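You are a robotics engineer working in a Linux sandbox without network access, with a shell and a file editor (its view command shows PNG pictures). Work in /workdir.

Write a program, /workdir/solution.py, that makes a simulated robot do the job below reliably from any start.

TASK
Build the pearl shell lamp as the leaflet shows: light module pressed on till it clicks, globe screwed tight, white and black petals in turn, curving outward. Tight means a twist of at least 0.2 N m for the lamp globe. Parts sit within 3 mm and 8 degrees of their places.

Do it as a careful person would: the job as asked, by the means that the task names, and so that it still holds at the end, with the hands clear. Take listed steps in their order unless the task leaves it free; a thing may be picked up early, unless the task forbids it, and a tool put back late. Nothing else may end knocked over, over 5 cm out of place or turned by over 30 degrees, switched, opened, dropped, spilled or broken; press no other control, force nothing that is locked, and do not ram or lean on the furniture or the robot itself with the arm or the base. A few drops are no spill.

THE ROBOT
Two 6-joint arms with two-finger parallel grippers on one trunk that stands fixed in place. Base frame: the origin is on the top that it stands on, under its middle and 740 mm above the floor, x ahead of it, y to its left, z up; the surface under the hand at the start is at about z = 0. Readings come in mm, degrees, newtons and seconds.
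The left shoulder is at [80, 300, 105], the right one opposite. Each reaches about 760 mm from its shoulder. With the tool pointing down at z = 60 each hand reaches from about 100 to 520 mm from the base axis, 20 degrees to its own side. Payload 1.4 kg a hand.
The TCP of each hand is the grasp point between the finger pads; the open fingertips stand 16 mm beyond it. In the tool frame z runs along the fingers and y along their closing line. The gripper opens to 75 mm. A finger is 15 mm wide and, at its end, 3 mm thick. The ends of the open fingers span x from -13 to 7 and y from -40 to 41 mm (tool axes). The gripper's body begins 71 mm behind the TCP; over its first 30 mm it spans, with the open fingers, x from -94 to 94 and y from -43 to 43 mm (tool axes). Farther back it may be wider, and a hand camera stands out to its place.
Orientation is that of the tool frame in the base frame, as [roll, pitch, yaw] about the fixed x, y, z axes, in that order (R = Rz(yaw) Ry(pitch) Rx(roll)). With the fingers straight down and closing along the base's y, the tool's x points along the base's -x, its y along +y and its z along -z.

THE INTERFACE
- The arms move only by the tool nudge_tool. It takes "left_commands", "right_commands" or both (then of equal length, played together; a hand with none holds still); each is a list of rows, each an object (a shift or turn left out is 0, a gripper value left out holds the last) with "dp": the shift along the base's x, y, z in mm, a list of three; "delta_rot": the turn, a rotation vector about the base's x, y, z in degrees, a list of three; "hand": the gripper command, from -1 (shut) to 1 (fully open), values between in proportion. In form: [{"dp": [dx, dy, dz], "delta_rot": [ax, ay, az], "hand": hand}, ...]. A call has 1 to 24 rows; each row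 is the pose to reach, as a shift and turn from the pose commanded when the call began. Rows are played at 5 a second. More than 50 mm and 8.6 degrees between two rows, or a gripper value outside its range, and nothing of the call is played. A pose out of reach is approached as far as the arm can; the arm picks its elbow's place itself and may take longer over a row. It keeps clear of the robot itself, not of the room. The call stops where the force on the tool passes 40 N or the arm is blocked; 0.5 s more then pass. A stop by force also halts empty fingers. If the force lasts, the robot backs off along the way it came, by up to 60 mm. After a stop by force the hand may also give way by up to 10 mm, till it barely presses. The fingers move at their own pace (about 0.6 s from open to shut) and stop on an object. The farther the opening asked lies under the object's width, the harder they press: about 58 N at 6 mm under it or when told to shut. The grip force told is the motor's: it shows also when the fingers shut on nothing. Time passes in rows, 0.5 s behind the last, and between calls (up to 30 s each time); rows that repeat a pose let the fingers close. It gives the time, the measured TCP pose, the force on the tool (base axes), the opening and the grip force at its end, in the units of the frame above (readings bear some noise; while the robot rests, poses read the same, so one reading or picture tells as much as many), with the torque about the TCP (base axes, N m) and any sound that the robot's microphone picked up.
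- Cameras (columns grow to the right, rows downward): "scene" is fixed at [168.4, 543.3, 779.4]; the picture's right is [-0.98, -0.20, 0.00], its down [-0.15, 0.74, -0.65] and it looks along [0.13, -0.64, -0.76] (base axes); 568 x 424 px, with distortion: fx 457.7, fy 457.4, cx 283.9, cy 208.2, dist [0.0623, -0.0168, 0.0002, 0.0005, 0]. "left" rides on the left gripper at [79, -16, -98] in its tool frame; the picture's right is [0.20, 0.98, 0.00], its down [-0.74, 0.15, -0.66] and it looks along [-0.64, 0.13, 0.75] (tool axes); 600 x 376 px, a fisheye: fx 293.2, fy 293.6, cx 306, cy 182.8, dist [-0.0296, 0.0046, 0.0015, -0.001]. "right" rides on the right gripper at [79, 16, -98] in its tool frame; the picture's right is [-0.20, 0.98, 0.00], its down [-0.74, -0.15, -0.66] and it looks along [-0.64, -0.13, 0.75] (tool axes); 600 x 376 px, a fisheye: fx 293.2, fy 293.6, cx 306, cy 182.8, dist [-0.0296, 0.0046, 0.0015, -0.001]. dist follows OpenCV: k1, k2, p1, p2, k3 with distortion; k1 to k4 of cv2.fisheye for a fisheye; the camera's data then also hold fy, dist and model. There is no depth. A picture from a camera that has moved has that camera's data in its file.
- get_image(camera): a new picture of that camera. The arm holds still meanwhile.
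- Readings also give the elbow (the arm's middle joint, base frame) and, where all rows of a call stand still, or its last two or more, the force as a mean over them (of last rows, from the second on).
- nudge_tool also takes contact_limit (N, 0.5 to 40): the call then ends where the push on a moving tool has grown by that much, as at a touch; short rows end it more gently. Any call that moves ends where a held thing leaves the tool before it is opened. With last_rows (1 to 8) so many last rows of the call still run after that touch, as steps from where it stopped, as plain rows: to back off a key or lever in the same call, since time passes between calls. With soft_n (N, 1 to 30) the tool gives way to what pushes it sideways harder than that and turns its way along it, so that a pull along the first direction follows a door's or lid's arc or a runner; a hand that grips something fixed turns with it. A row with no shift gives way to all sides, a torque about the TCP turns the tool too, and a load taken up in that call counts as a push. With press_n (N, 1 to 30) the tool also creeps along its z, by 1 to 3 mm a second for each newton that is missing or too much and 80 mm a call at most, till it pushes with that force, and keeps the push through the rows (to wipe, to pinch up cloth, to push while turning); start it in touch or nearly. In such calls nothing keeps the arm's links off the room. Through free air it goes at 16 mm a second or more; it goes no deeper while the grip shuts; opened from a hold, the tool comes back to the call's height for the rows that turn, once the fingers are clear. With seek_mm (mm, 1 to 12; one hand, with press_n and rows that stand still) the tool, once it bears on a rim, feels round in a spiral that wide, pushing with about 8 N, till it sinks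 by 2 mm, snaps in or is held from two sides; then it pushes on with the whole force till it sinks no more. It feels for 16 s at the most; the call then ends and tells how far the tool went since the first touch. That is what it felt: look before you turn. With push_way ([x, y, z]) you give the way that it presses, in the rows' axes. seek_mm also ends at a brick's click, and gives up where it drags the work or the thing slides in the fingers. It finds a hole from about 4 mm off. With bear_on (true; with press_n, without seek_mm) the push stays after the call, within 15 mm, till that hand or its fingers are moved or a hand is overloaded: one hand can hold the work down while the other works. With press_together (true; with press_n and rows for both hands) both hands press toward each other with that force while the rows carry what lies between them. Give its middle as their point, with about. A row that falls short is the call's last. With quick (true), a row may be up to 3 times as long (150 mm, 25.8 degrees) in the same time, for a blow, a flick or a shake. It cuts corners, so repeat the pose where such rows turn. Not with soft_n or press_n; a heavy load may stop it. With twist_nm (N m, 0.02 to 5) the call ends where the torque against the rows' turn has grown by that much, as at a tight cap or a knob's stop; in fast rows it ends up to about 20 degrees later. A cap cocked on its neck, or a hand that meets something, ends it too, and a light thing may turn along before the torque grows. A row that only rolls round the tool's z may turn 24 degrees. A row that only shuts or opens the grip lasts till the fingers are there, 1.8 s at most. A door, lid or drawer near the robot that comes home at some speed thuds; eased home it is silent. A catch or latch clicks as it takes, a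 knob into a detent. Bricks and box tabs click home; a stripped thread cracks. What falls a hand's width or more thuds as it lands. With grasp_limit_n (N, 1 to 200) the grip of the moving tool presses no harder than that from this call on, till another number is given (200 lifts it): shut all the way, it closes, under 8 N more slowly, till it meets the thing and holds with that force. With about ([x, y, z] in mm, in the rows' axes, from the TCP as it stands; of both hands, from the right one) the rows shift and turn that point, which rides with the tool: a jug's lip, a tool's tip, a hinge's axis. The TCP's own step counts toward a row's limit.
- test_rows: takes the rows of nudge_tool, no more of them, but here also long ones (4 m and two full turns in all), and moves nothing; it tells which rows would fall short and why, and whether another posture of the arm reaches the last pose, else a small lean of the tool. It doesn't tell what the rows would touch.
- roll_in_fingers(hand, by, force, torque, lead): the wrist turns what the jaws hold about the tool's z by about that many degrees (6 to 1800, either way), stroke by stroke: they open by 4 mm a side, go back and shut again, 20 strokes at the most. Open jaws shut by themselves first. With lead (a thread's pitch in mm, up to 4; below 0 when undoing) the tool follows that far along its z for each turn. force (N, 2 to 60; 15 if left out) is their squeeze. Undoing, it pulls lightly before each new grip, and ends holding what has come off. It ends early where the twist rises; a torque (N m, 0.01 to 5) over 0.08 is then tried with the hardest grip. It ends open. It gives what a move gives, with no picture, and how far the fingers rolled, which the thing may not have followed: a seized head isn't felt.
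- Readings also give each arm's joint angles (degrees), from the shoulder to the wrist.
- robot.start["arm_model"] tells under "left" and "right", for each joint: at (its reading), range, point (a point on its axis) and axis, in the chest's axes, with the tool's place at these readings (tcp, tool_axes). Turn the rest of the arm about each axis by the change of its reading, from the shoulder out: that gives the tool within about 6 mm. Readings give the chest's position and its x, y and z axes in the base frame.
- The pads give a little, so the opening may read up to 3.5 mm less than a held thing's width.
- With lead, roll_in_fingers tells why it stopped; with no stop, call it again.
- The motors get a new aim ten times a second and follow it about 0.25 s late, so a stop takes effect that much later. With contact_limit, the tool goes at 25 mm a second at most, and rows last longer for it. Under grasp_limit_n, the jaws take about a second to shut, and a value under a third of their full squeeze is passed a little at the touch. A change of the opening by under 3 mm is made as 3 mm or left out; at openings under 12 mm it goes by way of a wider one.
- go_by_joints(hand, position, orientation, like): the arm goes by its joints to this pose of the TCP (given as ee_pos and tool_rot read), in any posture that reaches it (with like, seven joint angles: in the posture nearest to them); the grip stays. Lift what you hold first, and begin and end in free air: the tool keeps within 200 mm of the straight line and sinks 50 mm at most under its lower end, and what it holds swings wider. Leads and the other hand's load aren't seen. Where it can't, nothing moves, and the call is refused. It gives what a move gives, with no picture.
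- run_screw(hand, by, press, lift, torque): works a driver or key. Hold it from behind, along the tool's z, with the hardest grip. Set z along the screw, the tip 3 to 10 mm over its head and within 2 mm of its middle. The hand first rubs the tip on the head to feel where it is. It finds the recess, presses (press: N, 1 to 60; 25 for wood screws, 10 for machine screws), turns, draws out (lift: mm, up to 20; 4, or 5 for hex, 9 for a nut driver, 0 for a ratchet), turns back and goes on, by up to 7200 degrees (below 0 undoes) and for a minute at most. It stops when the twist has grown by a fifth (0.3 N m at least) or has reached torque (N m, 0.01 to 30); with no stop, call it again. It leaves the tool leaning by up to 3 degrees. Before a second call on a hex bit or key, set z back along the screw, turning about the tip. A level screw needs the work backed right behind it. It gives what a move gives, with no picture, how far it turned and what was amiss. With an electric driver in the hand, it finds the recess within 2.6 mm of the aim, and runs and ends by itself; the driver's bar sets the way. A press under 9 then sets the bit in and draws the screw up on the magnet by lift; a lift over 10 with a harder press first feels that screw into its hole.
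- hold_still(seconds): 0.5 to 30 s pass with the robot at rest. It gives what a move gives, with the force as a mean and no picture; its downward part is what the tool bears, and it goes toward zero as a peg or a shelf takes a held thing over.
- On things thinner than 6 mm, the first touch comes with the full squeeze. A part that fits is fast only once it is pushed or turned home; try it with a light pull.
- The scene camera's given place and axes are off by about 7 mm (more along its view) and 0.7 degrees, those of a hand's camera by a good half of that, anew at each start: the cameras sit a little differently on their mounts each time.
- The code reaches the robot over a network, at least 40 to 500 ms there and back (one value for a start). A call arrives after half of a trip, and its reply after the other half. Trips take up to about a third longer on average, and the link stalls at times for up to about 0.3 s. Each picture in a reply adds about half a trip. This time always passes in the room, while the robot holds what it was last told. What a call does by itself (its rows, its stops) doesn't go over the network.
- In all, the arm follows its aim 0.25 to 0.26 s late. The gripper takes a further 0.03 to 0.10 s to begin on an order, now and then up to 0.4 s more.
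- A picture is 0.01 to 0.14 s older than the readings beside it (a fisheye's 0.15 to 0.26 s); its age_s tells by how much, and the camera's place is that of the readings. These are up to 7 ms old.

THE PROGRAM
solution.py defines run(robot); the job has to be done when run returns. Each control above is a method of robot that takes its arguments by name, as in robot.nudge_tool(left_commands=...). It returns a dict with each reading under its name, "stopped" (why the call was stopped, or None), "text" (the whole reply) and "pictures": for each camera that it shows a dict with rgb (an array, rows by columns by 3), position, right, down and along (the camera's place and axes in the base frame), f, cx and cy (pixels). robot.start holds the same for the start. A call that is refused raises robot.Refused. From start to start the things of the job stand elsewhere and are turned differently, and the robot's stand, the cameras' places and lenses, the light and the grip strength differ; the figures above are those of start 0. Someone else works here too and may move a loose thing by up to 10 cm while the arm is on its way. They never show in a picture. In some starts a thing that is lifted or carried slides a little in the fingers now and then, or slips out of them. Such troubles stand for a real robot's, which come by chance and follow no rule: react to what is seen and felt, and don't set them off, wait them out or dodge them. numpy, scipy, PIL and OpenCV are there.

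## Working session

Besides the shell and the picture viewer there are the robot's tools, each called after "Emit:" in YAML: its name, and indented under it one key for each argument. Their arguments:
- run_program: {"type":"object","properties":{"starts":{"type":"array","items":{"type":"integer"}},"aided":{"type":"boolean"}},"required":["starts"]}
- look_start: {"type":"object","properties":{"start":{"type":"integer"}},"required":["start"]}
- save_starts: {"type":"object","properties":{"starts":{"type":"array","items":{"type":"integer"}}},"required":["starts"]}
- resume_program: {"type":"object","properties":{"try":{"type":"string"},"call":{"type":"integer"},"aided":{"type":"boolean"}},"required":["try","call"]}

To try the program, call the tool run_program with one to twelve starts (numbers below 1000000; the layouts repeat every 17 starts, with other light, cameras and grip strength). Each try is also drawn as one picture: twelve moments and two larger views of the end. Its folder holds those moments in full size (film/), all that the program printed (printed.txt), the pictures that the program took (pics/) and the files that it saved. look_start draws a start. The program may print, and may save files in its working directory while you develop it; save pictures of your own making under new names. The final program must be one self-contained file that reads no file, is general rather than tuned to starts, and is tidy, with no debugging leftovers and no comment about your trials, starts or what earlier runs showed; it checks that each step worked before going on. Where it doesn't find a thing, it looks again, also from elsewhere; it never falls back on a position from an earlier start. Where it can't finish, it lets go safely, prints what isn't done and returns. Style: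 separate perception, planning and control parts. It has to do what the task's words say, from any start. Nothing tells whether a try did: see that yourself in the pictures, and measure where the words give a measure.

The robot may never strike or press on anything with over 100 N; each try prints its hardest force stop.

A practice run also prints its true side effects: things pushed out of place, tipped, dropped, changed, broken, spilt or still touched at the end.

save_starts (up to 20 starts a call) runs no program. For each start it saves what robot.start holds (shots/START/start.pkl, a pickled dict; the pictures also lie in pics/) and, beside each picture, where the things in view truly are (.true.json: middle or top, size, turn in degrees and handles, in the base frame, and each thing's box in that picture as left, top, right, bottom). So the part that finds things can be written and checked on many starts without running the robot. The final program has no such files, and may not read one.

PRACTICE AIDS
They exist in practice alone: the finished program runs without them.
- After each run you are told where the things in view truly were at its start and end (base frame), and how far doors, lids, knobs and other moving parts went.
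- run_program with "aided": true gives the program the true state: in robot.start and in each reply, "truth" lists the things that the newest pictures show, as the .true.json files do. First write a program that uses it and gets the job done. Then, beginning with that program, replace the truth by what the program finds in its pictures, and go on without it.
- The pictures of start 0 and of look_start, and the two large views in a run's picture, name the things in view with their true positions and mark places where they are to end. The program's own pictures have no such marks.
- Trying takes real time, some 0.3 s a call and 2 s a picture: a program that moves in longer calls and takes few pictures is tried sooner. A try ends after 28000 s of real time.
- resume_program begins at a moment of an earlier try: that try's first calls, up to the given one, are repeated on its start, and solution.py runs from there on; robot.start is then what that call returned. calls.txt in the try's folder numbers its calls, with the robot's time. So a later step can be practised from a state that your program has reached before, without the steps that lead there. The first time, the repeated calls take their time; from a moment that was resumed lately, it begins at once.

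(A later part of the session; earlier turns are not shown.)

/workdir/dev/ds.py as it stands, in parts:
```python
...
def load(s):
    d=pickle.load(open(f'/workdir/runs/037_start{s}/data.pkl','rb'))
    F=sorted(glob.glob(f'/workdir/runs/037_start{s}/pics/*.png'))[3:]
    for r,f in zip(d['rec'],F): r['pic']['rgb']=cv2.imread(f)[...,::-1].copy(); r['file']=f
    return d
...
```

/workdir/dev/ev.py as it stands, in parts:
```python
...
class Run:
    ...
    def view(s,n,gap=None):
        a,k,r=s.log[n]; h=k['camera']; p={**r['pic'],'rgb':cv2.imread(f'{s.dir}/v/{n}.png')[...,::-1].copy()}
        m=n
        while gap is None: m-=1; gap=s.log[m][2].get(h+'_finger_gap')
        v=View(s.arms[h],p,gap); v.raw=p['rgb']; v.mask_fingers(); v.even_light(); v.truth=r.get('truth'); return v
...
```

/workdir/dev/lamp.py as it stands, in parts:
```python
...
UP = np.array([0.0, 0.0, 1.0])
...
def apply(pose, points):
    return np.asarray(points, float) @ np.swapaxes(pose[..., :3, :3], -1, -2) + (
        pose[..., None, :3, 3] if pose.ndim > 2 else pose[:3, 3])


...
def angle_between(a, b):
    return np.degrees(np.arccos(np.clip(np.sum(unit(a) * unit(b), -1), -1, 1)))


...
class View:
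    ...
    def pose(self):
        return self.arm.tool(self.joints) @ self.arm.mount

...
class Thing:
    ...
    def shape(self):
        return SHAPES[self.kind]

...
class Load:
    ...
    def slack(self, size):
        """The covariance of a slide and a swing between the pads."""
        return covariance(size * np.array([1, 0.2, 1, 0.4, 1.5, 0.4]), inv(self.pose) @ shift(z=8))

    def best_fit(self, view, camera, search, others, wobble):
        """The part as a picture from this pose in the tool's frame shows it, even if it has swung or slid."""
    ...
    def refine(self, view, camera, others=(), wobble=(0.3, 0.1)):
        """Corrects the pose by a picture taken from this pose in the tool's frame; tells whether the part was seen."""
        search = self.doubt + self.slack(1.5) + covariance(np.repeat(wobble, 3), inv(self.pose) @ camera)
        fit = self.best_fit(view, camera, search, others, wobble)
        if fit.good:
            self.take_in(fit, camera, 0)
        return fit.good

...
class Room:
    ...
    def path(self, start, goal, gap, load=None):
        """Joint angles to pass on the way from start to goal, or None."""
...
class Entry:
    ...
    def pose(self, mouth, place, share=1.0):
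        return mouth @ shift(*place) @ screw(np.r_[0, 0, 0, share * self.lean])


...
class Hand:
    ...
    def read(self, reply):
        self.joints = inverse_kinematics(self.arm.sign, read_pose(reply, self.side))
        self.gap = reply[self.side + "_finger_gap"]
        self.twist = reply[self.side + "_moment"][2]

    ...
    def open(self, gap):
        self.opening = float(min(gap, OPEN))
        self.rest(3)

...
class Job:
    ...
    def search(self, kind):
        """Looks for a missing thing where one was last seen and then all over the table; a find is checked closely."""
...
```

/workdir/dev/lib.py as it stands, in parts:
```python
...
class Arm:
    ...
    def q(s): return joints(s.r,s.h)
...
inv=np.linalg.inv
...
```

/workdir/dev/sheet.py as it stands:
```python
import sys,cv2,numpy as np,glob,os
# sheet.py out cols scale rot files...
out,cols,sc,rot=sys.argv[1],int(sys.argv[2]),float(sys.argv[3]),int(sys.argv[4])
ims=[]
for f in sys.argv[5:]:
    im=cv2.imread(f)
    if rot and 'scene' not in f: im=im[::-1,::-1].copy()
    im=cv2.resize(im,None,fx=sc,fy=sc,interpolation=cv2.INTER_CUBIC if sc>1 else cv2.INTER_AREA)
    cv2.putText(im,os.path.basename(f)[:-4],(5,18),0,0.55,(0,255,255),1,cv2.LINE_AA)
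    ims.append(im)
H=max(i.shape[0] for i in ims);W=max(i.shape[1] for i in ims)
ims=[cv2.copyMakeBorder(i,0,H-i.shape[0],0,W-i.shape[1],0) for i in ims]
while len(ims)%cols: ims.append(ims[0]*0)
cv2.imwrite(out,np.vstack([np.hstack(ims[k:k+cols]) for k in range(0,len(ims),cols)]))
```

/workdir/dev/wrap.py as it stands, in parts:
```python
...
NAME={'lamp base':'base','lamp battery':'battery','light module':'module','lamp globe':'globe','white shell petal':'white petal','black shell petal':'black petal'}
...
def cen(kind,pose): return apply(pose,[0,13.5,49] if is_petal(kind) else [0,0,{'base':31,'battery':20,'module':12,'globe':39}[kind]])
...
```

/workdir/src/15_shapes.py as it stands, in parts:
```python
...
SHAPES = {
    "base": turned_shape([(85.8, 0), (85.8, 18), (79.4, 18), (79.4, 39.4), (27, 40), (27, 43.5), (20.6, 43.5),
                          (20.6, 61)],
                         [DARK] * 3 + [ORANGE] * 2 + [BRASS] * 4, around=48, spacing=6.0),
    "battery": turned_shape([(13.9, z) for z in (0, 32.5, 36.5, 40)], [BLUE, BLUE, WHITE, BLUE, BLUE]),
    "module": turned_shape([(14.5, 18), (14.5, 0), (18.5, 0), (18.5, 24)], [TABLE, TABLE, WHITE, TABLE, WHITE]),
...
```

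```bash
cd /workdir && sed -n 1,383p src/20_vision.py
```

```text
# ======================================================================================
# PERCEPTION: colours, outlines, the arms' true poses and where the things are
# ======================================================================================

SWATCHES = np.array([  # material; log brightness, red/green and blue/green beside the table's; their spreads
    (BRASS, 0.15, 0.120, -0.420, 0.20, 0.030, 0.090), (BRASS, -0.31, 0.195, -0.700, 0.30, 0.032, 0.140),
    (BRASS, -0.73, 0.273, -0.945, 0.20, 0.040, 0.140), (BRASS, -1.35, 0.520, -1.020, 0.24, 0.110, 0.230),
    (BLUE, -0.23, -0.177, 0.309, 0.30, 0.051, 0.060), (BLUE, -0.51, -0.343, 0.476, 0.32, 0.058, 0.050),
    (BLUE, -0.57, -0.519, 0.589, 0.30, 0.066, 0.040),
    (ORANGE, 0.13, 0.151, -0.048, 0.17, 0.041, 0.048), (ORANGE, -0.10, 0.245, -0.187, 0.17, 0.025, 0.050),
    (ORANGE, -0.28, 0.305, -0.353, 0.20, 0.022, 0.065), (ORANGE, -0.45, 0.356, -0.546, 0.22, 0.024, 0.070),
    (CREAM, 0.34, 0.009, -0.090, 0.14, 0.011, 0.023), (CREAM, 0.08, 0.037, -0.138, 0.22, 0.015, 0.027),
    (WHITE, 0.43, -0.030, 0.040, 0.12, 0.012, 0.024), (WHITE, 0.40, -0.012, -0.010, 0.11, 0.014, 0.035),
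    (PEARL, 0.53, -0.074, 0.103, 0.13, 0.020, 0.016), (PEARL, 0.27, -0.062, 0.066, 0.16, 0.028, 0.022),
    (PEARL, 0.00, -0.060, 0.065, 0.16, 0.022, 0.022),
    (TEAL, -0.42, -0.135, 0.116, 0.22, 0.041, 0.053), (TEAL, -0.88, -0.240, 0.110, 0.20, 0.046, 0.040),
    (TEAL, -0.95, -0.150, 0.190, 0.17, 0.044, 0.040), (TEAL, -1.05, -0.357, 0.048, 0.18, 0.079, 0.040),
    (WOOD, 0.19, 0.099, -0.231, 0.15, 0.012, 0.022), (WOOD, 0.07, 0.082, -0.189, 0.30, 0.012, 0.021),
    (WOOD, -0.39, 0.126, -0.281, 0.20, 0.016, 0.036),
    (DARK, -0.85, -0.044, 0.093, 0.25, 0.024, 0.032), (DARK, -1.20, -0.011, 0.052, 0.28, 0.032, 0.040),
    (TABLE, 0.00, 0.000, 0.000, 0.10, 0.010, 0.014), (TABLE, -0.25, 0.005, -0.008, 0.22, 0.016, 0.022)],
    np.float32)
STRANGE_COLOUR = 1.0  # the likelihood of a colour that belongs to no known material


def beliefs(colours, favoured=None):
    """For each colour, the chance of each material; a favoured one gets the benefit of the doubt."""
    mean, weight = SWATCHES[:, 1:4], SWATCHES[:, 4:] ** -2
    flat = colours.reshape(-1, 3)
    distance = flat ** 2 @ weight.T - 2 * flat @ (mean * weight).T + np.sum(mean ** 2 * weight, 1)
    tail = 1 / (1 + distance / 12) ** 2
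    member = (SWATCHES[:, :1] == np.arange(TABLE + 1)) * np.sqrt(weight.prod(1))[:, None].astype(np.float32)
    likelihood = (tail * tail * tail * tail @ member).reshape(colours.shape[:-1] + (-1,))
    if favoured is not None:
        likelihood *= 1 + 4 * (favoured[..., None] == np.arange(TABLE + 1))
    return likelihood / (likelihood.sum(-1, keepdims=True) + STRANGE_COLOUR)


def log_colours(rgb):
    red, green, blue = np.moveaxis(np.log(rgb.astype(np.float32) + 8), -1, 0)
    return np.stack([(red + green + blue) / 3, red - green, blue - green], -1)


def sample(image, pixels):
    pixels = pixels.astype(np.float32)
    return cv2.remap(image, pixels[..., 0], pixels[..., 1], cv2.INTER_LINEAR)


def picture_pose(picture):
    axes = np.array([picture["right"], picture["down"], picture["along"]]).T
    return make_pose(picture["position"], Rotation.from_matrix(axes).as_matrix())


def read_pose(reply, side):
    rotation = Rotation.from_euler("xyz", reply[side + "_tool_rot"], degrees=True)
    return make_pose(reply[side + "_ee_pos"], rotation.as_matrix())


class Camera:
    """A hand's fisheye camera: its lens, its useful field, and the table's colour as it shows it."""

    def __init__(self, picture):
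        self.focal = np.array([picture["f"], picture["fy"]])
        self.centre = np.array([picture["cx"], picture["cy"]])
        self.bend = np.r_[np.asarray(picture["dist"])[::-1], 1]
        self.table_colour = np.array([4.68, 0.065, -0.09], np.float32)
        rows, columns = picture["rgb"].shape[:2]
        self.grid = self.rays(np.stack(np.meshgrid(np.arange(columns), np.arange(rows)), -1)).astype(np.float32)
        self.field = ((self.grid[..., 2] > 0.56) & (np.arange(rows) < 290)[:, None]).astype(np.uint8) * 255

    def project(self, points):
        radius = np.maximum(norm(points[..., :2], axis=-1, keepdims=True), 1e-9)
        angle = np.minimum(np.arctan2(radius, points[..., 2:]), 1.5)
        return self.centre + self.focal * points[..., :2] / radius * angle * np.polyval(self.bend, angle ** 2)

    def rays(self, pixels):
        flat = (pixels - self.centre) / self.focal
        angle = bent = np.maximum(norm(flat, axis=-1, keepdims=True), 1e-9)
        for _ in range(5):
            angle = bent / np.polyval(self.bend, angle ** 2)
        return np.concatenate([flat / bent * np.sin(angle), np.cos(angle)], -1)


class ArmModel:
    """Where a hand and its camera truly are for given joint readings.

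    The unknowns are six joint offsets, a shift of the arm, the sag of three joints and the camera's mount.
    """

    EXPECTED = np.r_[0, -0.1, -0.45, 0, 0, 0, 2.3, 0, 3.5, 0.85, 0.75, 0.1, 0, 0, 0, -0.3, 0.1, 0]
    SPREAD = np.r_[0.5, 0.4, 0.5, 2.5, 1.8, 3.5, 1.8, 1.5, 1.5, 0.25, 0.35, 0.3, 4, 4, 4, 0.3, 0.3, 0.3]
    MOUNT = np.array([78.5, -16.3, -97.7])

    def __init__(self, side, start):
        self.side, self.sign = side, SIDES[side]
        self.camera = Camera(start["pictures"][side])
        self.told_mount = inv(read_pose(start, side)) @ picture_pose(start["pictures"][side])
        self.start_joints = inverse_kinematics(self.sign, read_pose(start, side))
        self.values = self.EXPECTED.copy()

    @property
    def mount(self):
        return make_pose(self.MOUNT * [1, self.sign, 1], self.told_mount[:3, :3]) @ screw(self.values[12:])

    def errors(self, joints):
        """True joint angles minus their readings."""
        lean, forearm, hand = (np.radians(np.sum(joints[..., 1:k], -1)) for k in (2, 3, 4))
        wrist = np.sin(hand)
        elbow = 0.7 * np.sin(forearm - 0.24) + 0.3 * wrist
        shoulder = 0.6 * (np.sin(lean) + elbow)
        sag = np.stack([shoulder, elbow, wrist], -1) * self.values[9:12]
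        return self.values[:6] + np.concatenate([0 * sag[..., :1], sag, 0 * sag[..., :2]], -1)

    @property
    def origin(self):
        """The arm's shift; where the arm starts, its readings put the tool about right."""
        read, true = link_poses(self.sign, self.start_joints + [0 * self.values[:6], self.values[:6]])[-1][:, :3, 3]
        return shift(*(self.values[6:9] + read - true))

    def links(self, joints):
        origin = self.origin
        return [origin @ pose for pose in link_poses(self.sign, joints + self.errors(joints))]

    def tool(self, joints):
        return self.links(joints)[-1]

    def joints_for(self, tool):
        joints = inverse_kinematics(self.sign, inv(self.origin) @ tool)
        return joints - self.errors(joints - self.errors(joints))


class View:
    """One picture of a hand's camera."""

    def __init__(self, arm, picture, gap):
        self.arm, self.camera, self.gap = arm, arm.camera, gap
        self.rgb = cv2.GaussianBlur(np.ascontiguousarray(picture["rgb"]), (0, 0), 0.7)
        self.joints = inverse_kinematics(arm.sign, picture_pose(picture) @ inv(arm.told_mount))
        self.free = self.camera.field.copy()

    @property
    def pose(self):
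        return self.arm.tool(self.joints) @ self.arm.mount

    def mask_fingers(self):
        between = np.linspace(0, 1, 5)[:, None, None]
        cover = np.zeros_like(self.free)
        for finger in finger_shapes(self.gap):
            rings = apply(inv(self.arm.mount), finger.points).reshape(-1, 4, 3)
            for upper, lower in zip(rings, rings[1:]):
                pixels = self.camera.project(upper + between * (lower - upper)).reshape(-1, 2)
                cv2.fillConvexPoly(cover, cv2.convexHull(np.round(pixels).astype(np.int32)), 255)
        self.free[cv2.dilate(cover, np.ones((5, 5), np.uint8)) > 0] = 0

    def even_light(self):
        """Takes out shade and bright patches, going by the table around each place."""
        colours = self.colours(self.rgb[2::4, 2::4])
        table = (norm(colours[..., 1:], axis=2) < 0.035) & (abs(colours[..., 0] + 0.15) < 0.45)
        table = (table & (self.free[2::4, 2::4] > 0)).astype(np.float32)
        shade = cv2.GaussianBlur(table * colours[..., 0], (0, 0), 7) / (cv2.GaussianBlur(table, (0, 0), 7) + 0.05)
        gain = np.exp(-cv2.resize(shade, self.rgb.shape[1::-1]))[..., None]
        self.rgb = np.clip((self.rgb + np.float32(8)) * gain - 7.5, 0, 255).astype(np.uint8)

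    def colours(self, rgb):
        return log_colours(rgb) - self.camera.table_colour

    def on_plane(self, rays, height):
        """Where rays of this camera meet a level plane; far away for those that don't."""
        pose = self.pose
        rays = rays @ pose[:3, :3].T
        return pose[:3, 3] + rays * (height - pose[2, 3]) / np.minimum(rays[..., 2:], -1e-3)

    def shows(self, points):
        """Which of these points, given in the camera's frame, are in the picture and clear of the hand."""
        return sample(self.free, self.camera.project(points)[None])[0] == 255

    @cached_property
    def slots(self):
        """The rays to dark marks on an orange ground, and the marks' areas."""
        red = self.rgb[..., 0].astype(np.float32)
        ground = cv2.morphologyEx(red, cv2.MORPH_CLOSE, np.ones((19, 19), np.uint8))
        count, labels, boxes, _ = cv2.connectedComponentsWithStats((red < 0.6 * ground).astype(np.uint8))
        marks = []
        for label, (left, top, width, height, area) in enumerate(boxes):
            window = np.s_[top - 4:top + height + 4, left - 4:left + width + 4]
            if not 8 <= area <= 900 or min(left, top) < 4 or self.free[window].min() == 0:
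                continue
            near, gap, far = (cv2.dilate((labels[window] == label).astype(np.uint8), np.ones((k, k), np.uint8)) > 0
                              for k in (3, 5, 7))
            around = self.colours(self.rgb[window][far & ~gap])
            if np.mean(beliefs(around)[:, ORANGE] > 0.3) < 0.75:
                continue
            light, dark = np.median(red[window][far & ~gap]), np.percentile(red[window][labels[window] == label], 40)
            weight = np.clip(((light - red[window]) / max(light - dark, 1) - 0.2) / 0.6, 0, 1) * near
            rows, columns = np.indices(weight.shape)
            size = max(weight.sum(), 1)
            marks.append([left - 4 + np.sum(weight * columns) / size, top - 4 + np.sum(weight * rows) / size, size])
        marks = np.reshape(marks, (-1, 3))
        return self.camera.rays(marks[:, :2]), marks[:, 2]

    @cached_property
    def lights(self):
        """The rays to small yellow marks."""
        _, red, blue = np.moveaxis(self.colours(self.rgb), -1, 0)
        yellow = (blue < -0.4) & (red < 0.05 - 0.2 * blue) & (self.free > 0)
        _, _, boxes, centres = cv2.connectedComponentsWithStats(yellow.astype(np.uint8))
        return self.camera.rays(centres[(boxes[:, 4] > 6) & (boxes[:, 4] < 200)])


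def learn_table_colour(views):
    """Sets the colour that a camera's pictures are compared with."""
    colours = []
    for view in views:
        x, y, _ = np.moveaxis(view.on_plane(view.camera.grid[::4, ::4], 0), -1, 0)
        table = (view.free[::4, ::4] > 0) & (x > 80) & (x < 470) & (abs(y) < 500)
        colours.append(log_colours(view.rgb[::4, ::4][table]))
    colours, camera = np.concatenate(colours), views[0].camera
    for width in (0.2, 0.07):
        alike = norm((colours - camera.table_colour) * [0.2, 1, 1], axis=1) < width
        if alike.any():
            camera.table_colour = np.median(colours[alike], 0)


# ---- fitting a shape's outline in one picture ----

def covariance(spreads, frame):
    """The covariance of a thing's pose, from spreads along and about the axes of a frame within the thing."""
    rotation = frame[:3, :3]
    lever = np.cross(frame[:3, 3], rotation.T).T * np.pi / 180
    carry = np.block([[rotation, lever], [np.zeros((3, 3)), rotation]]) * spreads
    return carry @ carry.T


def find_edges(view, pixels, normals, materials, reach):
    """How far along each normal its material ends, and how clear that is (0 to 1).

    Petals mirror what is around them, so a white one also ends where it gets warmer, a black one where it gets lighter.
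    """
    offsets = np.arange(-np.ceil(reach) - 3.5, np.ceil(reach) + 3.6, 0.5)
    track = pixels[:, None] + offsets[:, None] * normals[:, None]
    colours = view.colours(sample(view.rgb, track))
    belief = np.take_along_axis(beliefs(colours, materials[:, None]), materials[:, None, None], 2)[..., 0]
    bright, warm = colours[..., 0], colours[..., 1] - colours[..., 2]
    shiny = (np.clip(1 - warm / 0.55, 0, 1) * (bright > -0.9) * (materials[:, None] == PEARL)
             + np.clip(np.minimum(-0.7 - 2.5 * bright, 3 - 3 * warm), 0, 1) * (materials[:, None] == TEAL))
    total = np.cumsum(np.pad([belief, shiny], ((0, 0), (0, 0), (1, 0))), 2)
    mean = (total[..., 5:] - total[..., :-5]) / 5
    drop = np.maximum(mean[..., :-8] - mean[..., 8:], 0).max(0)
    change = (colours[:, 8:-4] - colours[:, 4:-8]) * [1, 2, 2]
    contrast = norm(change * np.exp(colours[:, 6:-6, :1]), axis=2)
    free = cv2.erode(sample(view.free, track), np.ones((1, 7), np.uint8))[:, 6:-6] == 255
    offsets = offsets[6:-6]
    best = 1 + np.argmax((drop * np.sqrt(contrast) * free * np.exp(-0.5 * (offsets / reach) ** 2))[:, 1:-1], 1)
    rows = np.arange(len(best))
    before, peak, after = (np.sqrt(drop[rows, best + k]) * contrast[rows, best + k] for k in (-1, 0, 1))
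    fine = np.clip(0.25 * (before - after) / np.minimum(before - 2 * peak + after, -1e-6), -0.4, 0.4)
    return offsets[best] + fine, np.clip(2.5 * drop[rows, best] - 0.4, 0, 1) * free[rows, best]


@dataclass(eq=False)
class Sighting:
    """What one picture tells of a thing's pose in the camera's frame."""

    arm: ArmModel
    joints: np.ndarray
    pose: np.ndarray
    weights: np.ndarray = field(default_factory=lambda: np.zeros((6, 6)))
    offset: np.ndarray = field(default_factory=lambda: np.zeros(6))
    seen: float = 0.0  # the share of the outline that is in view
    match: float = 0.0  # the share of that which was found
    marks: int = 0  # how many of the base's slots or of the module's lights were found
    tone: float = 0.0  # the log brightness of the thing's face beside the table's

    @property
    def quality(self):
        return max(self.match * min(self.seen / 0.25, 1), min(self.marks / 5, 1))

    @property
    def good(self):
        return self.quality > 0.5


def unhidden(points, pose, others):
    """Which points of a shape at this pose lie behind none of the other shapes."""
    hidden = np.zeros(len(points), bool)
    for other, other_pose in others:
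        hidden |= other.hides(inv(other_pose)[:3, 3], apply(inv(other_pose) @ pose, points))
    return ~hidden


def outline_terms(view, shape, pose, reach, others):
    """Points of the outline, the ways out of it, how far out the edges were found, and how clearly."""
    points, steps, outward, materials = shape.outline(inv(pose)[:3, 3])
    if len(points) < 8:
        return None
    visible = view.shows(apply(pose, points)) & unhidden(points, pose, others)
    if visible.sum() < 8:
        return None
    points, steps, outward, materials = points[visible], steps[visible], outward[visible], materials[visible]
    placed = apply(pose, points)
    pixels = view.camera.project(placed)
    normals = unit(view.camera.project(apply(pose, points + 0.1 * outward)) - pixels)
    offsets, clarity = find_edges(view, pixels, normals, materials, reach)
    found = view.camera.rays(pixels + offsets[:, None] * normals) @ pose[:3, :3]
    misses = view.camera.focal[0] * np.sum(outward * (found - unit(placed) @ pose[:3, :3]), 1)
    lengths = norm(view.camera.project(apply(pose, points + steps)) - pixels, axis=1)
    return points, outward, misses, clarity, np.minimum(lengths / 5, 1), visible.mean()


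def slot_terms(view, pose, reach):
    """The same for the middles of those of the base's slots that show in full, with two ways for each."""
    points = apply(turn("z", np.arange(6) * 60.0), [[SLOT_RING, 0, BASE_TOP]])[:, 0]
    (found, areas), focal, terms = view.slots, view.camera.focal[0], []
    for point, offset in zip(points, points - inv(pose)[:3, 3]):
        ray = unit(offset)
        area = SLOT_AREA * -ray[2] * (focal / norm(offset)) ** 2 / np.sinc(np.arccos(found[:, 2]) / np.pi)
        misses = focal * (found @ pose[:3, :3] - ray)[(areas > 0.85 * area) & (areas < 1.2 * area + 8)]
        if len(misses) and norm(misses, axis=1).min() < reach:
            across = unit(np.cross(ray, UP))
            terms += [np.r_[point, way, way @ misses[norm(misses, axis=1).argmin()]]
                      for way in (across, np.cross(ray, across))]
    terms = np.reshape(terms, (-1, 7))
    return terms[:, :3], terms[:, 3:6], terms[:, 6]


def light_terms(view, pose, reach):
    """The same for the ring of lights on the module's top, with one way for each."""
    eye, found = inv(pose)[:3, 3], view.lights @ pose[:3, :3]
    outward = unit((eye + found * (LIGHT_HEIGHT - eye[2]) / np.minimum(found[:, 2:], -0.1)) * [1, 1, 0])
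    points = LIGHT_RING * outward + LIGHT_HEIGHT * UP
    ways, misses = unit(np.cross(np.cross(UP, outward), points - eye)), found - unit(points - eye)
    near = (view.camera.focal[0] * norm(misses, axis=1) < reach) & (found[:, 2] < -0.1)
    return points[near], ways[near], view.camera.focal[0] * np.sum(ways * misses, 1)[near]


MARK_TERMS = {SHAPES["base"]: slot_terms, SHAPES["module"]: light_terms}


def sight(view, shape, expected, doubt, others=(), wobble=(0.4, 0.12)):
    """Fits a shape near its expected pose in the camera's frame; doubt is that pose's covariance."""
    sighting = Sighting(view.arm, view.joints, expected)
    focal, eye = view.camera.focal[0], inv(expected)
    moves = np.c_[np.tile(np.eye(3), (2, 1)), np.cross(shape.points[[0, -1], None], np.eye(3)).reshape(6, 3) / 57.3]
    spread = np.sqrt(np.max(np.sum(moves @ doubt * moves, 1)))
    reach = np.clip(1.5 * spread * focal / norm(shape.middle - eye[:3, 3]), 3, 16)
    prior = inv(doubt)
    for reach in [r for r in reach * 0.65 ** np.arange(5) if r > 2.8] + [2.5, 2.5]:
        pose = sighting.pose
        terms = outline_terms(view, shape, pose, reach, others)
        if terms is None:
            return Sighting(view.arm, view.joints, expected)
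        points, ways, misses, clarity, share, sighting.seen = terms
        sighting.match = np.average((clarity > 0.3) & (abs(misses) < 1.5), weights=share + 1e-6)
        weights, swell = clarity * share / 0.7 ** 2, np.ones(len(points))
        if shape in MARK_TERMS:
            more = MARK_TERMS[shape](view, pose, reach + 1.5)
            more = [values[unhidden(more[0], pose, others)] for values in more]
            points, ways, misses = (np.concatenate(pair) for pair in zip((points, ways, misses), more))
            sighting.marks = len(np.unique(more[0], axis=0))
            weights = np.r_[weights / (1 + min(sighting.marks, 5)), np.full(len(more[0]), 25.0)]
            swell = np.r_[swell, 0 * more[2]]
        scale = focal / norm(apply(pose, points), axis=1)[:, None]
        slopes = np.c_[ways * scale, np.cross(points, ways) * scale * np.pi / 180, swell]
        pull = np.r_[prior @ unscrew(inv(pose) @ expected), 0]
        stiffness = block_diag(prior, 1 / 0.45 ** 2)
        step = np.zeros(7)
        for width in (reach, reach / 2, reach / 3):
            weighted = slopes.T * weights / (1 + ((misses - slopes @ step) / width) ** 2) ** 2
            step = np.linalg.solve(weighted @ slopes + stiffness, weighted @ misses + pull)
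        sighting.pose = pose @ screw(step[:6])
    face = apply(sighting.pose, shape.skin)
    face = sample(view.rgb, view.camera.project(face)[None])[0][view.shows(face)]
    sighting.tone = np.median(view.colours(face)[:, 0]) if len(face) else 0.0
    information, slope = weighted @ slopes, weighted @ (misses - slopes[:, :6] @ step[:6])
    share = information[:6, 6] / (information[6, 6] + stiffness[6, 6])
    information, slope = information[:6, :6] - np.outer(share, information[6, :6]), slope[:6] - share * slope[6]
    blur = inv(np.eye(6) + information @ covariance(np.repeat(wobble, 3), eye))
    values, axes = np.linalg.eigh((blur @ information + (blur @ information).T) / 2)
    roots = np.sqrt(np.maximum(values, 1e-6))
    sighting.weights, sighting.offset = (axes * roots).T, axes.T @ blur @ slope / roots * (values > 1e-6)
    return sighting
```

```bash
cd /workdir/dev && export OMP_NUM_THREADS=1 OPENBLAS_NUM_THREADS=1 && python3 ev.py 2.2 052_start165:139,144 052_start168:137,142 056_start233:138 055_start218:139
```

```text
(no output)
```

View /workdir/view/a.png

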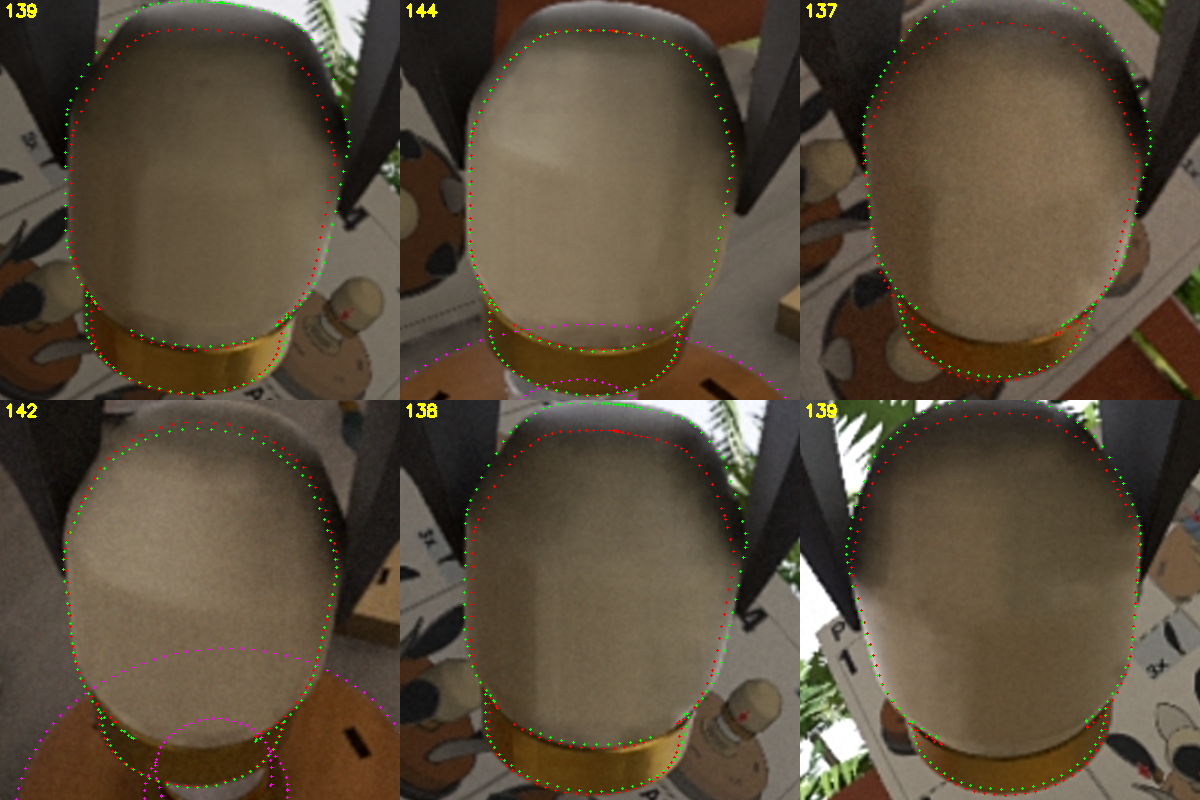

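```bash
cd /workdir && sed -n 1,84p src/15_shapes.py
```

```text
def thinned(points, cell):
    return points[np.unique(np.round(points / cell), axis=0, return_index=True)[1]]


class Shape:
    """A closed surface lofted through rings of points, with a material for each band."""

    def __init__(self, rings, materials, spacing=3.0):
        rings = np.asarray(rings, float)
        caps = [np.broadcast_to(ring.mean(0), ring.shape)[None] for ring in (rings[0], rings[-1])]
        grid = np.concatenate([caps[0], rings, caps[1]])
        a, b = grid[:-1], np.roll(grid[:-1], -1, 1)
        d, c = grid[1:], np.roll(grid[1:], -1, 1)
        bands, around = a.shape[:2]
        self.points = rings.reshape(-1, 3)
        self.middle = (self.points.min(0) + self.points.max(0)) / 2
        self.radius = norm(self.points - self.middle, axis=1).max()
        self.quads = np.stack([a, b, c, d], 2).reshape(-1, 4, 3)
        self.centres = self.quads.mean(1)
        self.normals = unit(np.cross(c - a, d - b)).reshape(-1, 3)
        self.materials = np.repeat(materials, around)
        face = np.arange(bands * around).reshape(bands, around)
        edges = [(a[1:-1], d[1:-1], face[1:-1], np.roll(face, 1, 1)[1:-1]), (a[1:], b[1:], face[1:], face[:-1])]
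        start, end, one, other = (np.concatenate([e[k].reshape((-1,) + e[k].shape[2:]) for e in edges])
                                  for k in range(4))
        counts = np.maximum(np.round(norm(end - start, axis=1) / spacing), 1).astype(int)
        edge = np.repeat(np.arange(len(counts)), counts)
        along = np.concatenate([(np.arange(n) + 0.5) / n for n in counts])[:, None]
        self.edge_points = start[edge] + along * (end - start)[edge]
        self.edge_steps = (end - start)[edge] / counts[edge, None]
        self.edge_faces = np.stack([one[edge], other[edge]], 1)

    @cached_property
    def skin(self):
        """Points all over the surface, about 3 mm apart."""
        points = []
        for a, b, c, d in self.quads:
            u, v = (np.linspace(0, 1, int(max(norm(p - q), norm(r - s)) / 2.5) + 2)
                    for p, q, r, s in ((a, b, c, d), (a, d, b, c)))
            u, v = (grid.reshape(-1, 1) for grid in np.meshgrid(u, v))
            points.append((a * (1 - u) + b * u) * (1 - v) + (d * (1 - u) + c * u) * v)
        return thinned(np.concatenate(points), 3.0)

    def facing(self, eye):
        return np.sum(self.normals * (eye - self.centres), 1) > 0

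    def hides(self, eye, points):
        """Which points lie behind this shape when seen from the eye (all in its own frame)."""
        front = self.facing(eye)
        corners = self.quads[front] - eye
        rays = points - eye
        within = np.ones((len(points), len(corners)), bool)
        for k in range(4):
            within &= rays @ np.cross(corners[:, k], corners[:, (k + 1) % 4]).T <= 0
        depth = np.sum(self.normals[front] * (self.centres[front] - eye), 1)
        return (within & ((rays - 1.5 * unit(rays)) @ self.normals[front].T < depth)).any(1)

    def outline(self, eye):
        """The visible points on the silhouette and on the borders between materials.

        Gives the points, the steps along the edge, the way out of the material, and the material.
        """
        faces = self.edge_faces
        front = self.facing(eye)[faces]
        border = front.all(1) & (self.materials[faces[:, 0]] != self.materials[faces[:, 1]])
        chosen = (front[:, 0] != front[:, 1]) | border
        faces, front, border = faces[chosen], front[chosen], border[chosen]
        first = np.where(border, self.materials[faces[:, 0]] < self.materials[faces[:, 1]], front[:, 0])
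        inner, outer = np.where(first, faces.T, faces.T[::-1])
        points, steps = self.edge_points[chosen], self.edge_steps[chosen]
        away = np.where(border[:, None], self.centres[outer] - self.centres[inner],
                        self.normals[inner] + self.normals[outer])
        outward = unit(np.cross(steps, points - eye))
        outward *= np.sign(np.sum(outward * away, 1))[:, None]
        seen = ~self.hides(eye, points + 0.3 * outward) & (self.materials[inner] != TABLE)
        return points[seen], steps[seen], outward[seen], self.materials[inner][seen]


BRASS, BLUE, ORANGE, CREAM, WHITE, PEARL, TEAL, WOOD, DARK, TABLE = range(10)


def turned_shape(profile, materials, around=32, spacing=3.0):
    """A body of revolution about z from (radius, height) pairs."""
    angles = np.arange(around) * 2 * np.pi / around
```

```bash
cd /workdir && P=runs/057_start309/pics; ls $P/*.png | xargs -n1 basename | tr '\n' ' ' | cut -c1-900; ls runs/057_start309/film
```

```text
000_left.png 000_right.png 000_scene.png 002_left.png 005_left.png 007_left.png 009_left.png 012_left.png 014_left.png 017_left.png 019_left.png 022_left.png 024_left.png 028_right.png 031_right.png 033_right.png 035_right.png 038_right.png 040_right.png 043_right.png 045_right.png 048_right.png 050_right.png 056_left.png 058_left.png 065_left.png 070_left.png 089_left.png 094_right.png 096_right.png 1001_left.png 1005_right.png 1008_right.png 1011_right.png 1014_right.png 1017_right.png 1020_right.png 1023_right.png 1026_right.png 1029_right.png 102_right.png 1033_right.png 1037_left.png 1040_left.png 1043_left.png 1046_left.png 1049_left.png 1052_left.png 1055_left.png 1058_left.png 1061_left.png 1064_left.png 1067_left.png 1070_left.png 1075_right.png 1078_right.png 107_right.png 1083_right.png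 1088_left.png 1091_left.png 1095_left.png 1099_right.png 1102_right.png 1105_right.png 1108
00_0s.png
01_86s.png
02_141s.png
03_282s.png
04_554s.png
05_764s.png
06_1057s.png
07_1305s.png
08_1779s.png
09_2430s.png
10_2694s.png
11_3050s.png
```

```bash
cd /workdir/dev && export OMP_NUM_THREADS=1 OPENBLAS_NUM_THREADS=1 && cat > gl.py <<'E'
"""gl.py: replays the in-hand globe fits with the outline cut at several tool heights"""
from ev import *
import wrap
class Cut:
    def __init__(s,shape,pose,z): s.shape,s.pose,s.z=shape,pose,z; s.points,s.skin,s.middle=shape.points,shape.skin,shape.middle
    def outline(s,eye):
        p,*r=s.shape.outline(eye); k=apply(s.pose,p)[:,2]>s.z; return [v[k] for v in (p,*r)]
G0=SHAPES['globe']
def one(run):
    R=Run(run); E=[e for e in R.ev if e['k']=='load' and e['after'].kind=='globe']
    L=[e for e in R.ev if e['k']=='thing' and e['kind']=='base']
    last=[i for i,e in enumerate(E) if any(l['n']==e['n'] for l in L)]
    if not last: return None
    i1=last[0]; oth=[i for i in range(i1) if len(E[i]['others'])]; i0=oth[-1]+1 if oth else 0
    V=[R.view(e['n']) for e in E[i0:i1+1]]; v=V[-1]; out=[]
    T={NAME.get(t['name']):t for t in v.truth}
    lampp=v.pose@[l for l in L if l['n']==E[i1]['n']][-1]['after']
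    if 'globe' not in T or 'base' not in T: return None
    le=cen('base',lampp)-T['base']['centre']
    for z in (None,-99,0,8,15,22):
        l=copy.copy(E[i0]['before']); q=[]
        for e,w in zip(E[i0:i1+1],V):
            if z is None: break
            SHAPES['globe']=Cut(G0,l.pose,z); b=l.best_fit(w,e['camera'],l.doubt+l.slack(1.5),(),(.3,.1)); q.append(b.quality); l.refine(w,e['camera'])
        SHAPES['globe']=G0
        P=v.pose@inv(E[i1]['camera'])@l.pose
        out.append(np.r_[cen('globe',P)-T['globe']['centre']-le,angle_between(P[:3,2],UP)-T['globe']['tilt'],min(q,default=0)])
    return run,bool(oth),np.array(out)
if __name__=='__main__':
    from multiprocessing import Pool
    with Pool(2) as P: A=[a for a in P.map(one,[os.path.basename(d) for d in sorted(glob.glob('/workdir/runs/05[256]_*'))]) if a]
    for run,o,x in A: print(run[-3:],int(o),' | '.join(' '.join('%.0f'%v for v in r[:4])+' q%.0f'%(r[4]*100) for r in x))
    for o in (0,1):
        X=np.array([x for r,oo,x in A if oo==o]); print(o,len(X)); print(np.sqrt((X**2).mean(0))); print(X.mean(0))
E
python3 gl.py 2>&1 | tail -60
```

```text
155 1 2 1 0 -0 q0 | 2 1 0 -0 q54 | 2 1 0 -0 q77 | 2 1 0 -0 q77 | 2 1 0 -0 q76 | 2 1 0 -0 q75
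159 1 3 -1 1 0 q0 | 1 2 2 -1 q65 | 2 0 0 -0 q84 | 2 0 0 -0 q84 | 2 0 0 -0 q85 | 2 0 0 -0 q87
161 1 1 -0 2 -1 q0 | 1 -0 1 -0 q65 | -0 -0 2 -0 q84 | -0 -0 2 -0 q84 | 0 -0 2 -0 q82 | -0 -0 2 -1 q82
165 1 1 1 1 -1 q0 | 7 -4 -6 -2 q52 | 1 1 0 -1 q80 | 1 1 0 -1 q80 | 1 1 1 -1 q78 | 1 1 1 -1 q79
168 1 2 1 1 -1 q0 | 5 -2 -6 -1 q47 | 2 1 1 -0 q77 | 2 1 1 -0 q77 | 2 1 1 0 q72 | 1 1 1 0 q71
169 1 1 -1 1 0 q0 | 1 -1 1 -0 q58 | 1 -0 1 0 q61 | 1 -0 1 0 q61 | 1 -0 1 0 q62 | 1 -0 1 0 q58
206 1 3 1 -0 -1 q0 | 3 -1 -4 -2 q60 | 3 0 0 -1 q80 | 3 0 0 -1 q80 | 3 0 0 -1 q80 | 3 0 0 -1 q78
211 1 1 -1 2 -1 q0 | 1 0 0 -1 q54 | 1 -1 2 -0 q70 | 1 -1 2 -0 q70 | 1 -1 1 -0 q69 | 1 -1 2 -1 q70
212 1 -0 0 0 -0 q0 | 2 0 -4 -1 q52 | 1 -0 1 0 q83 | 1 -0 1 0 q83 | 1 -0 1 0 q83 | 1 -0 2 0 q83
214 1 1 2 3 -0 q0 | 1 3 3 -1 q72 | 1 2 2 -1 q91 | 1 2 2 -1 q91 | 1 2 2 -1 q89 | 1 2 2 -1 q83
215 1 -0 1 1 1 q0 | -0 0 0 -0 q58 | -0 0 0 0 q67 | -0 0 0 0 q66 | -0 0 0 0 q64 | -0 0 0 0 q67
218 1 3 -1 -1 1 q0 | 5 -0 -4 -0 q61 | 3 -1 -0 0 q71 | 3 -1 -0 0 q71 | 3 -1 -0 0 q73 | 3 -1 -0 0 q71
220 1 2 1 -0 0 q0 | 2 0 1 1 q61 | 2 0 0 0 q61 | 2 0 0 0 q61 | 2 0 0 0 q63 | 2 0 0 0 q58
222 0 2 -1 2 0 q0 | 4 2 -2 -3 q72 | 1 -2 1 -1 q92 | 1 -2 1 -1 q92 | 1 -3 1 -1 q93 | 1 -2 1 -1 q89
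224 1 2 0 0 0 q0 | 2 0 0 1 q52 | 1 1 0 0 q66 | 1 1 0 0 q66 | 1 1 0 0 q77 | 1 1 0 0 q85
225 1 1 1 1 1 q0 | 3 0 -3 -2 q57 | 1 1 1 0 q80 | 1 1 1 -0 q79 | 1 1 1 -0 q80 | 1 1 1 0 q77
226 1 2 -0 1 0 q0 | 2 0 -0 -0 q59 | 2 1 1 -0 q82 | 2 1 1 -0 q82 | 2 0 1 -0 q83 | 2 0 0 -0 q82
227 1 2 -1 2 -0 q0 | -1 2 3 -1 q61 | 1 0 1 -1 q85 | 1 0 1 -1 q85 | 1 0 0 -0 q86 | 1 0 0 -0 q88
230 0 3 -4 1 0 q0 | 3 -4 1 1 q63 | 3 -5 1 2 q87 | 3 -4 1 1 q87 | 3 -4 1 1 q87 | 3 -4 1 0 q93
232 1 0 2 0 0 q0 | 0 1 0 -0 q58 | 0 1 -0 -0 q64 | 0 1 -0 -0 q62 | 0 1 -0 -0 q62 | 0 1 -0 -0 q61
233 1 1 1 -0 -1 q0 | 7 -4 -7 -3 q60 | 1 1 -1 -1 q78 | 1 1 -1 -1 q78 | 1 1 -1 -1 q74 | 1 1 -0 -1 q78
234 1 3 0 -0 -0 q0 | 3 1 -1 -0 q63 | 2 0 0 -0 q71 | 2 0 0 -0 q71 | 2 0 0 0 q80 | 2 0 -0 -0 q79
236 1 1 -0 -1 -1 q0 | 1 0 -3 -1 q54 | 0 0 -0 -0 q74 | 0 0 -0 -0 q74 | 0 0 -0 -0 q78 | 0 0 -0 -0 q72
0 2
[[2.32 2.64 1.59 0.22 0.  ]
 [3.38 3.05 1.42 2.39 0.68]
 [2.11 3.89 0.96 1.54 0.9 ]
 [2.11 3.47 0.86 0.91 0.9 ]
 [2.05 3.26 1.02 0.85 0.9 ]
 [2.08 3.19 0.96 0.74 0.91]]
[[ 2.27 -2.39  1.48  0.21  0.  ]
 [ 3.31 -0.84 -0.64 -1.18  0.68]
 [ 2.01 -3.58  0.94  0.39  0.9 ]
 [ 2.01 -3.27  0.86 -0.22  0.9 ]
 [ 1.91 -3.19  1.02 -0.13  0.9 ]
 [ 1.95 -3.11  0.94 -0.5   0.91]]
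1 21
[[1.7  1.02 1.05 0.62 0.  ]
 [3.04 1.59 3.24 1.08 0.59]
 [1.49 0.84 0.9  0.55 0.76]
 [1.49 0.84 0.9  0.55 0.76]
 [1.5  0.86 0.89 0.54 0.76]
 [1.44 0.85 0.93 0.55 0.76]]
[[ 1.42  0.36  0.56 -0.21  0.  ]
 [ 2.15  0.03 -1.32 -0.65  0.58]
 [ 1.25  0.45  0.56 -0.24  0.76]
 [ 1.25  0.45  0.56 -0.24  0.75]
 [ 1.25  0.45  0.55 -0.2   0.76]
 [ 1.18  0.46  0.59 -0.25  0.75]]
```

```bash
cd /workdir && P=runs/057_start309/pics; python3 dev/sheet.py view/b.png 2 1 1 $(ls $P/*_left.png $P/*_right.png | awk -F/ '{split($4,a,"_"); if (a[1]+0>=94 && a[1]+0<=200) print a[1]+0, $0}' | sort -n | cut -d' ' -f2 | sed -n '2p;4,10p'); ls $P/*_left.png $P/*_right.png | awk -F/ '{split($4,a,"_"); if (a[1]+0>=94 && a[1]+0<=220) print a[1]+0}' | sort -n | tr '\n' ' '
```

```text
94 96 102 107 132 152 155 160 166 170 175 178 183 189 192 196 201 204 207 210 213 217 220 
```

View /workdir/view/b.png

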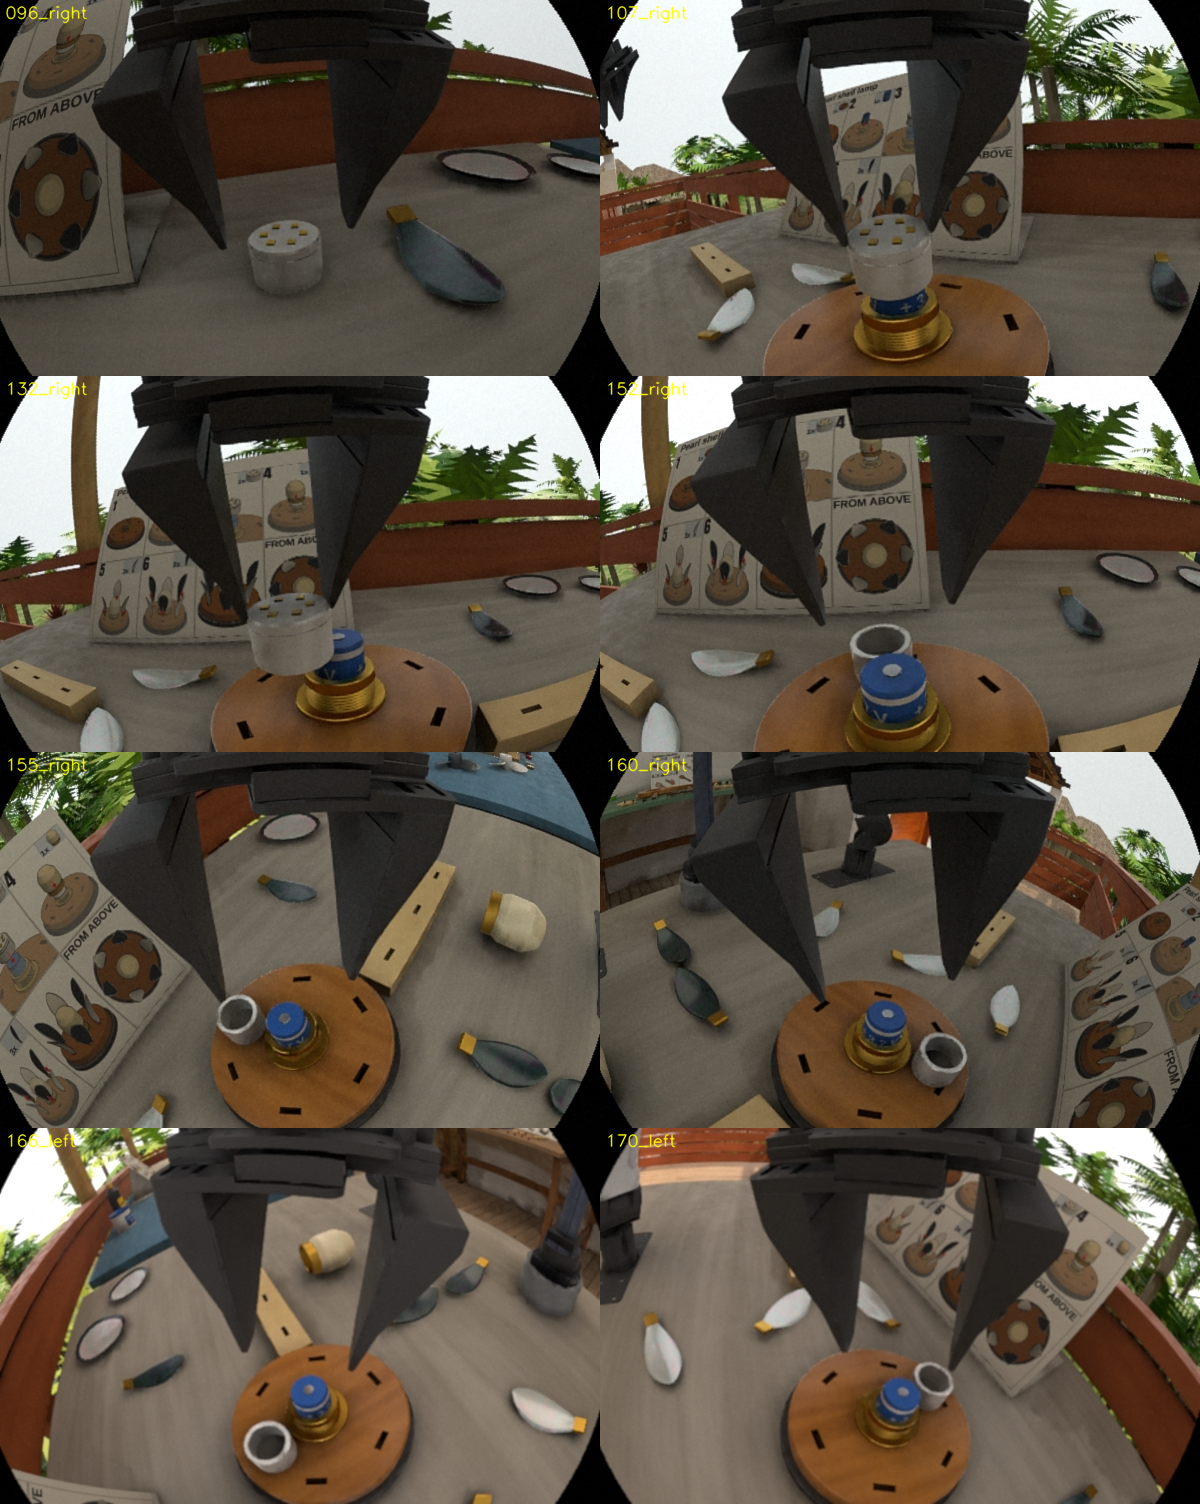

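```bash
cd /workdir && P=runs/057_start302/pics; ls $P/*_left.png $P/*_right.png | awk -F/ '{split($4,a,"_"); if (a[1]+0>=380) print a[1]+0 substr(a[2],1,1)}' | sort -n | tr '\n' ' '; python3 - <<'E'
import json,numpy as np,glob
for f in ['runs/057_start309/pics/107_right.json','runs/057_start309/pics/132_right.json','runs/057_start309/pics/096_right.json']:
    d=json.load(open(f)); R=np.array([d['right'],d['down'],d['along']]).T; z=R@np.array([0,-.66,.75]); print(d['position'],np.degrees(np.arccos(-z[2])))
E
python3 - <<'E'
import glob,re
rows=[]
for d in sorted(glob.glob('/workdir/runs/05[256]_*')):
    L=open(d+'/out.txt').read().splitlines(); kind=None
    for i,l in enumerate(L):
        m=re.search(r'PICK (\w+)',l)
        if m: kind=m.group(1)
        if kind in('battery','module') and 'FIT ' in l:
            for x in L[i:i+12]:
                if 'insert' in x:
                    rows.append((kind,float(l.split('down')[-1]),float(x.split('insert')[1].split()[0]),x.count('[')-2,d[-3:])); break
for k in ('battery','module'): print(k,' '.join('%.0f:%.0f/%d'%r[1:4]+('!'+r[4] if r[2]<13 else '') for r in sorted(rows) if r[0]==k))
E
```

```text
386l 393l 396l 398l 401l 403l 405l 408l 410l 412l 415l 418l 422l 425l 427l 431l 436l 439l 448l 451l 454l 457l 459l 468l 471l 474l 478l 480l 488l 491l 500l 503l 511l 514l 524l 527l 535l 538l 541l 546l 548l 556l 558l 566l 568l 579l 582l 591l 593l 602l 605l 613l 616l 624l 627l 636l 639l 642l 645l 647l 655l 658l 661l 665l 667l 676l 679l 684l 688l 691r 701l 707l 716r 717l 724l [272.1, -110.2, 138.4] 40.6877270930814
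[220.7, -30.7, 144.9] 40.48111375503329
[425.6, -105.4, 92.2] 30.707548730726092
battery 0:23/10 0:23/11 0:22/9 1:23/10 1:23/10 1:23/7 1:5/16!232 1:23/8 2:5/14!232 2:4/13!232 8:24/9 14:22/11 14:22/9 14:23/11 14:23/9 15:22/10 16:24/12 16:22/8 16:23/8 16:22/10 16:23/9 30:22/13 30:22/15 31:23/12 31:22/10 31:22/12 32:21/20 46:22/10 46:22/10 46:22/8
module 0:16/13 0:17/13 0:17/12 0:17/12 0:16/13 0:17/13 0:18/10 1:17/13 1:17/14 1:16/12 1:17/13 1:17/14 10:17/13 14:18/11 15:18/8 15:17/9 15:18/9 15:18/12 15:17/9 16:17/10 16:18/9 16:17/11 30:17/9
```

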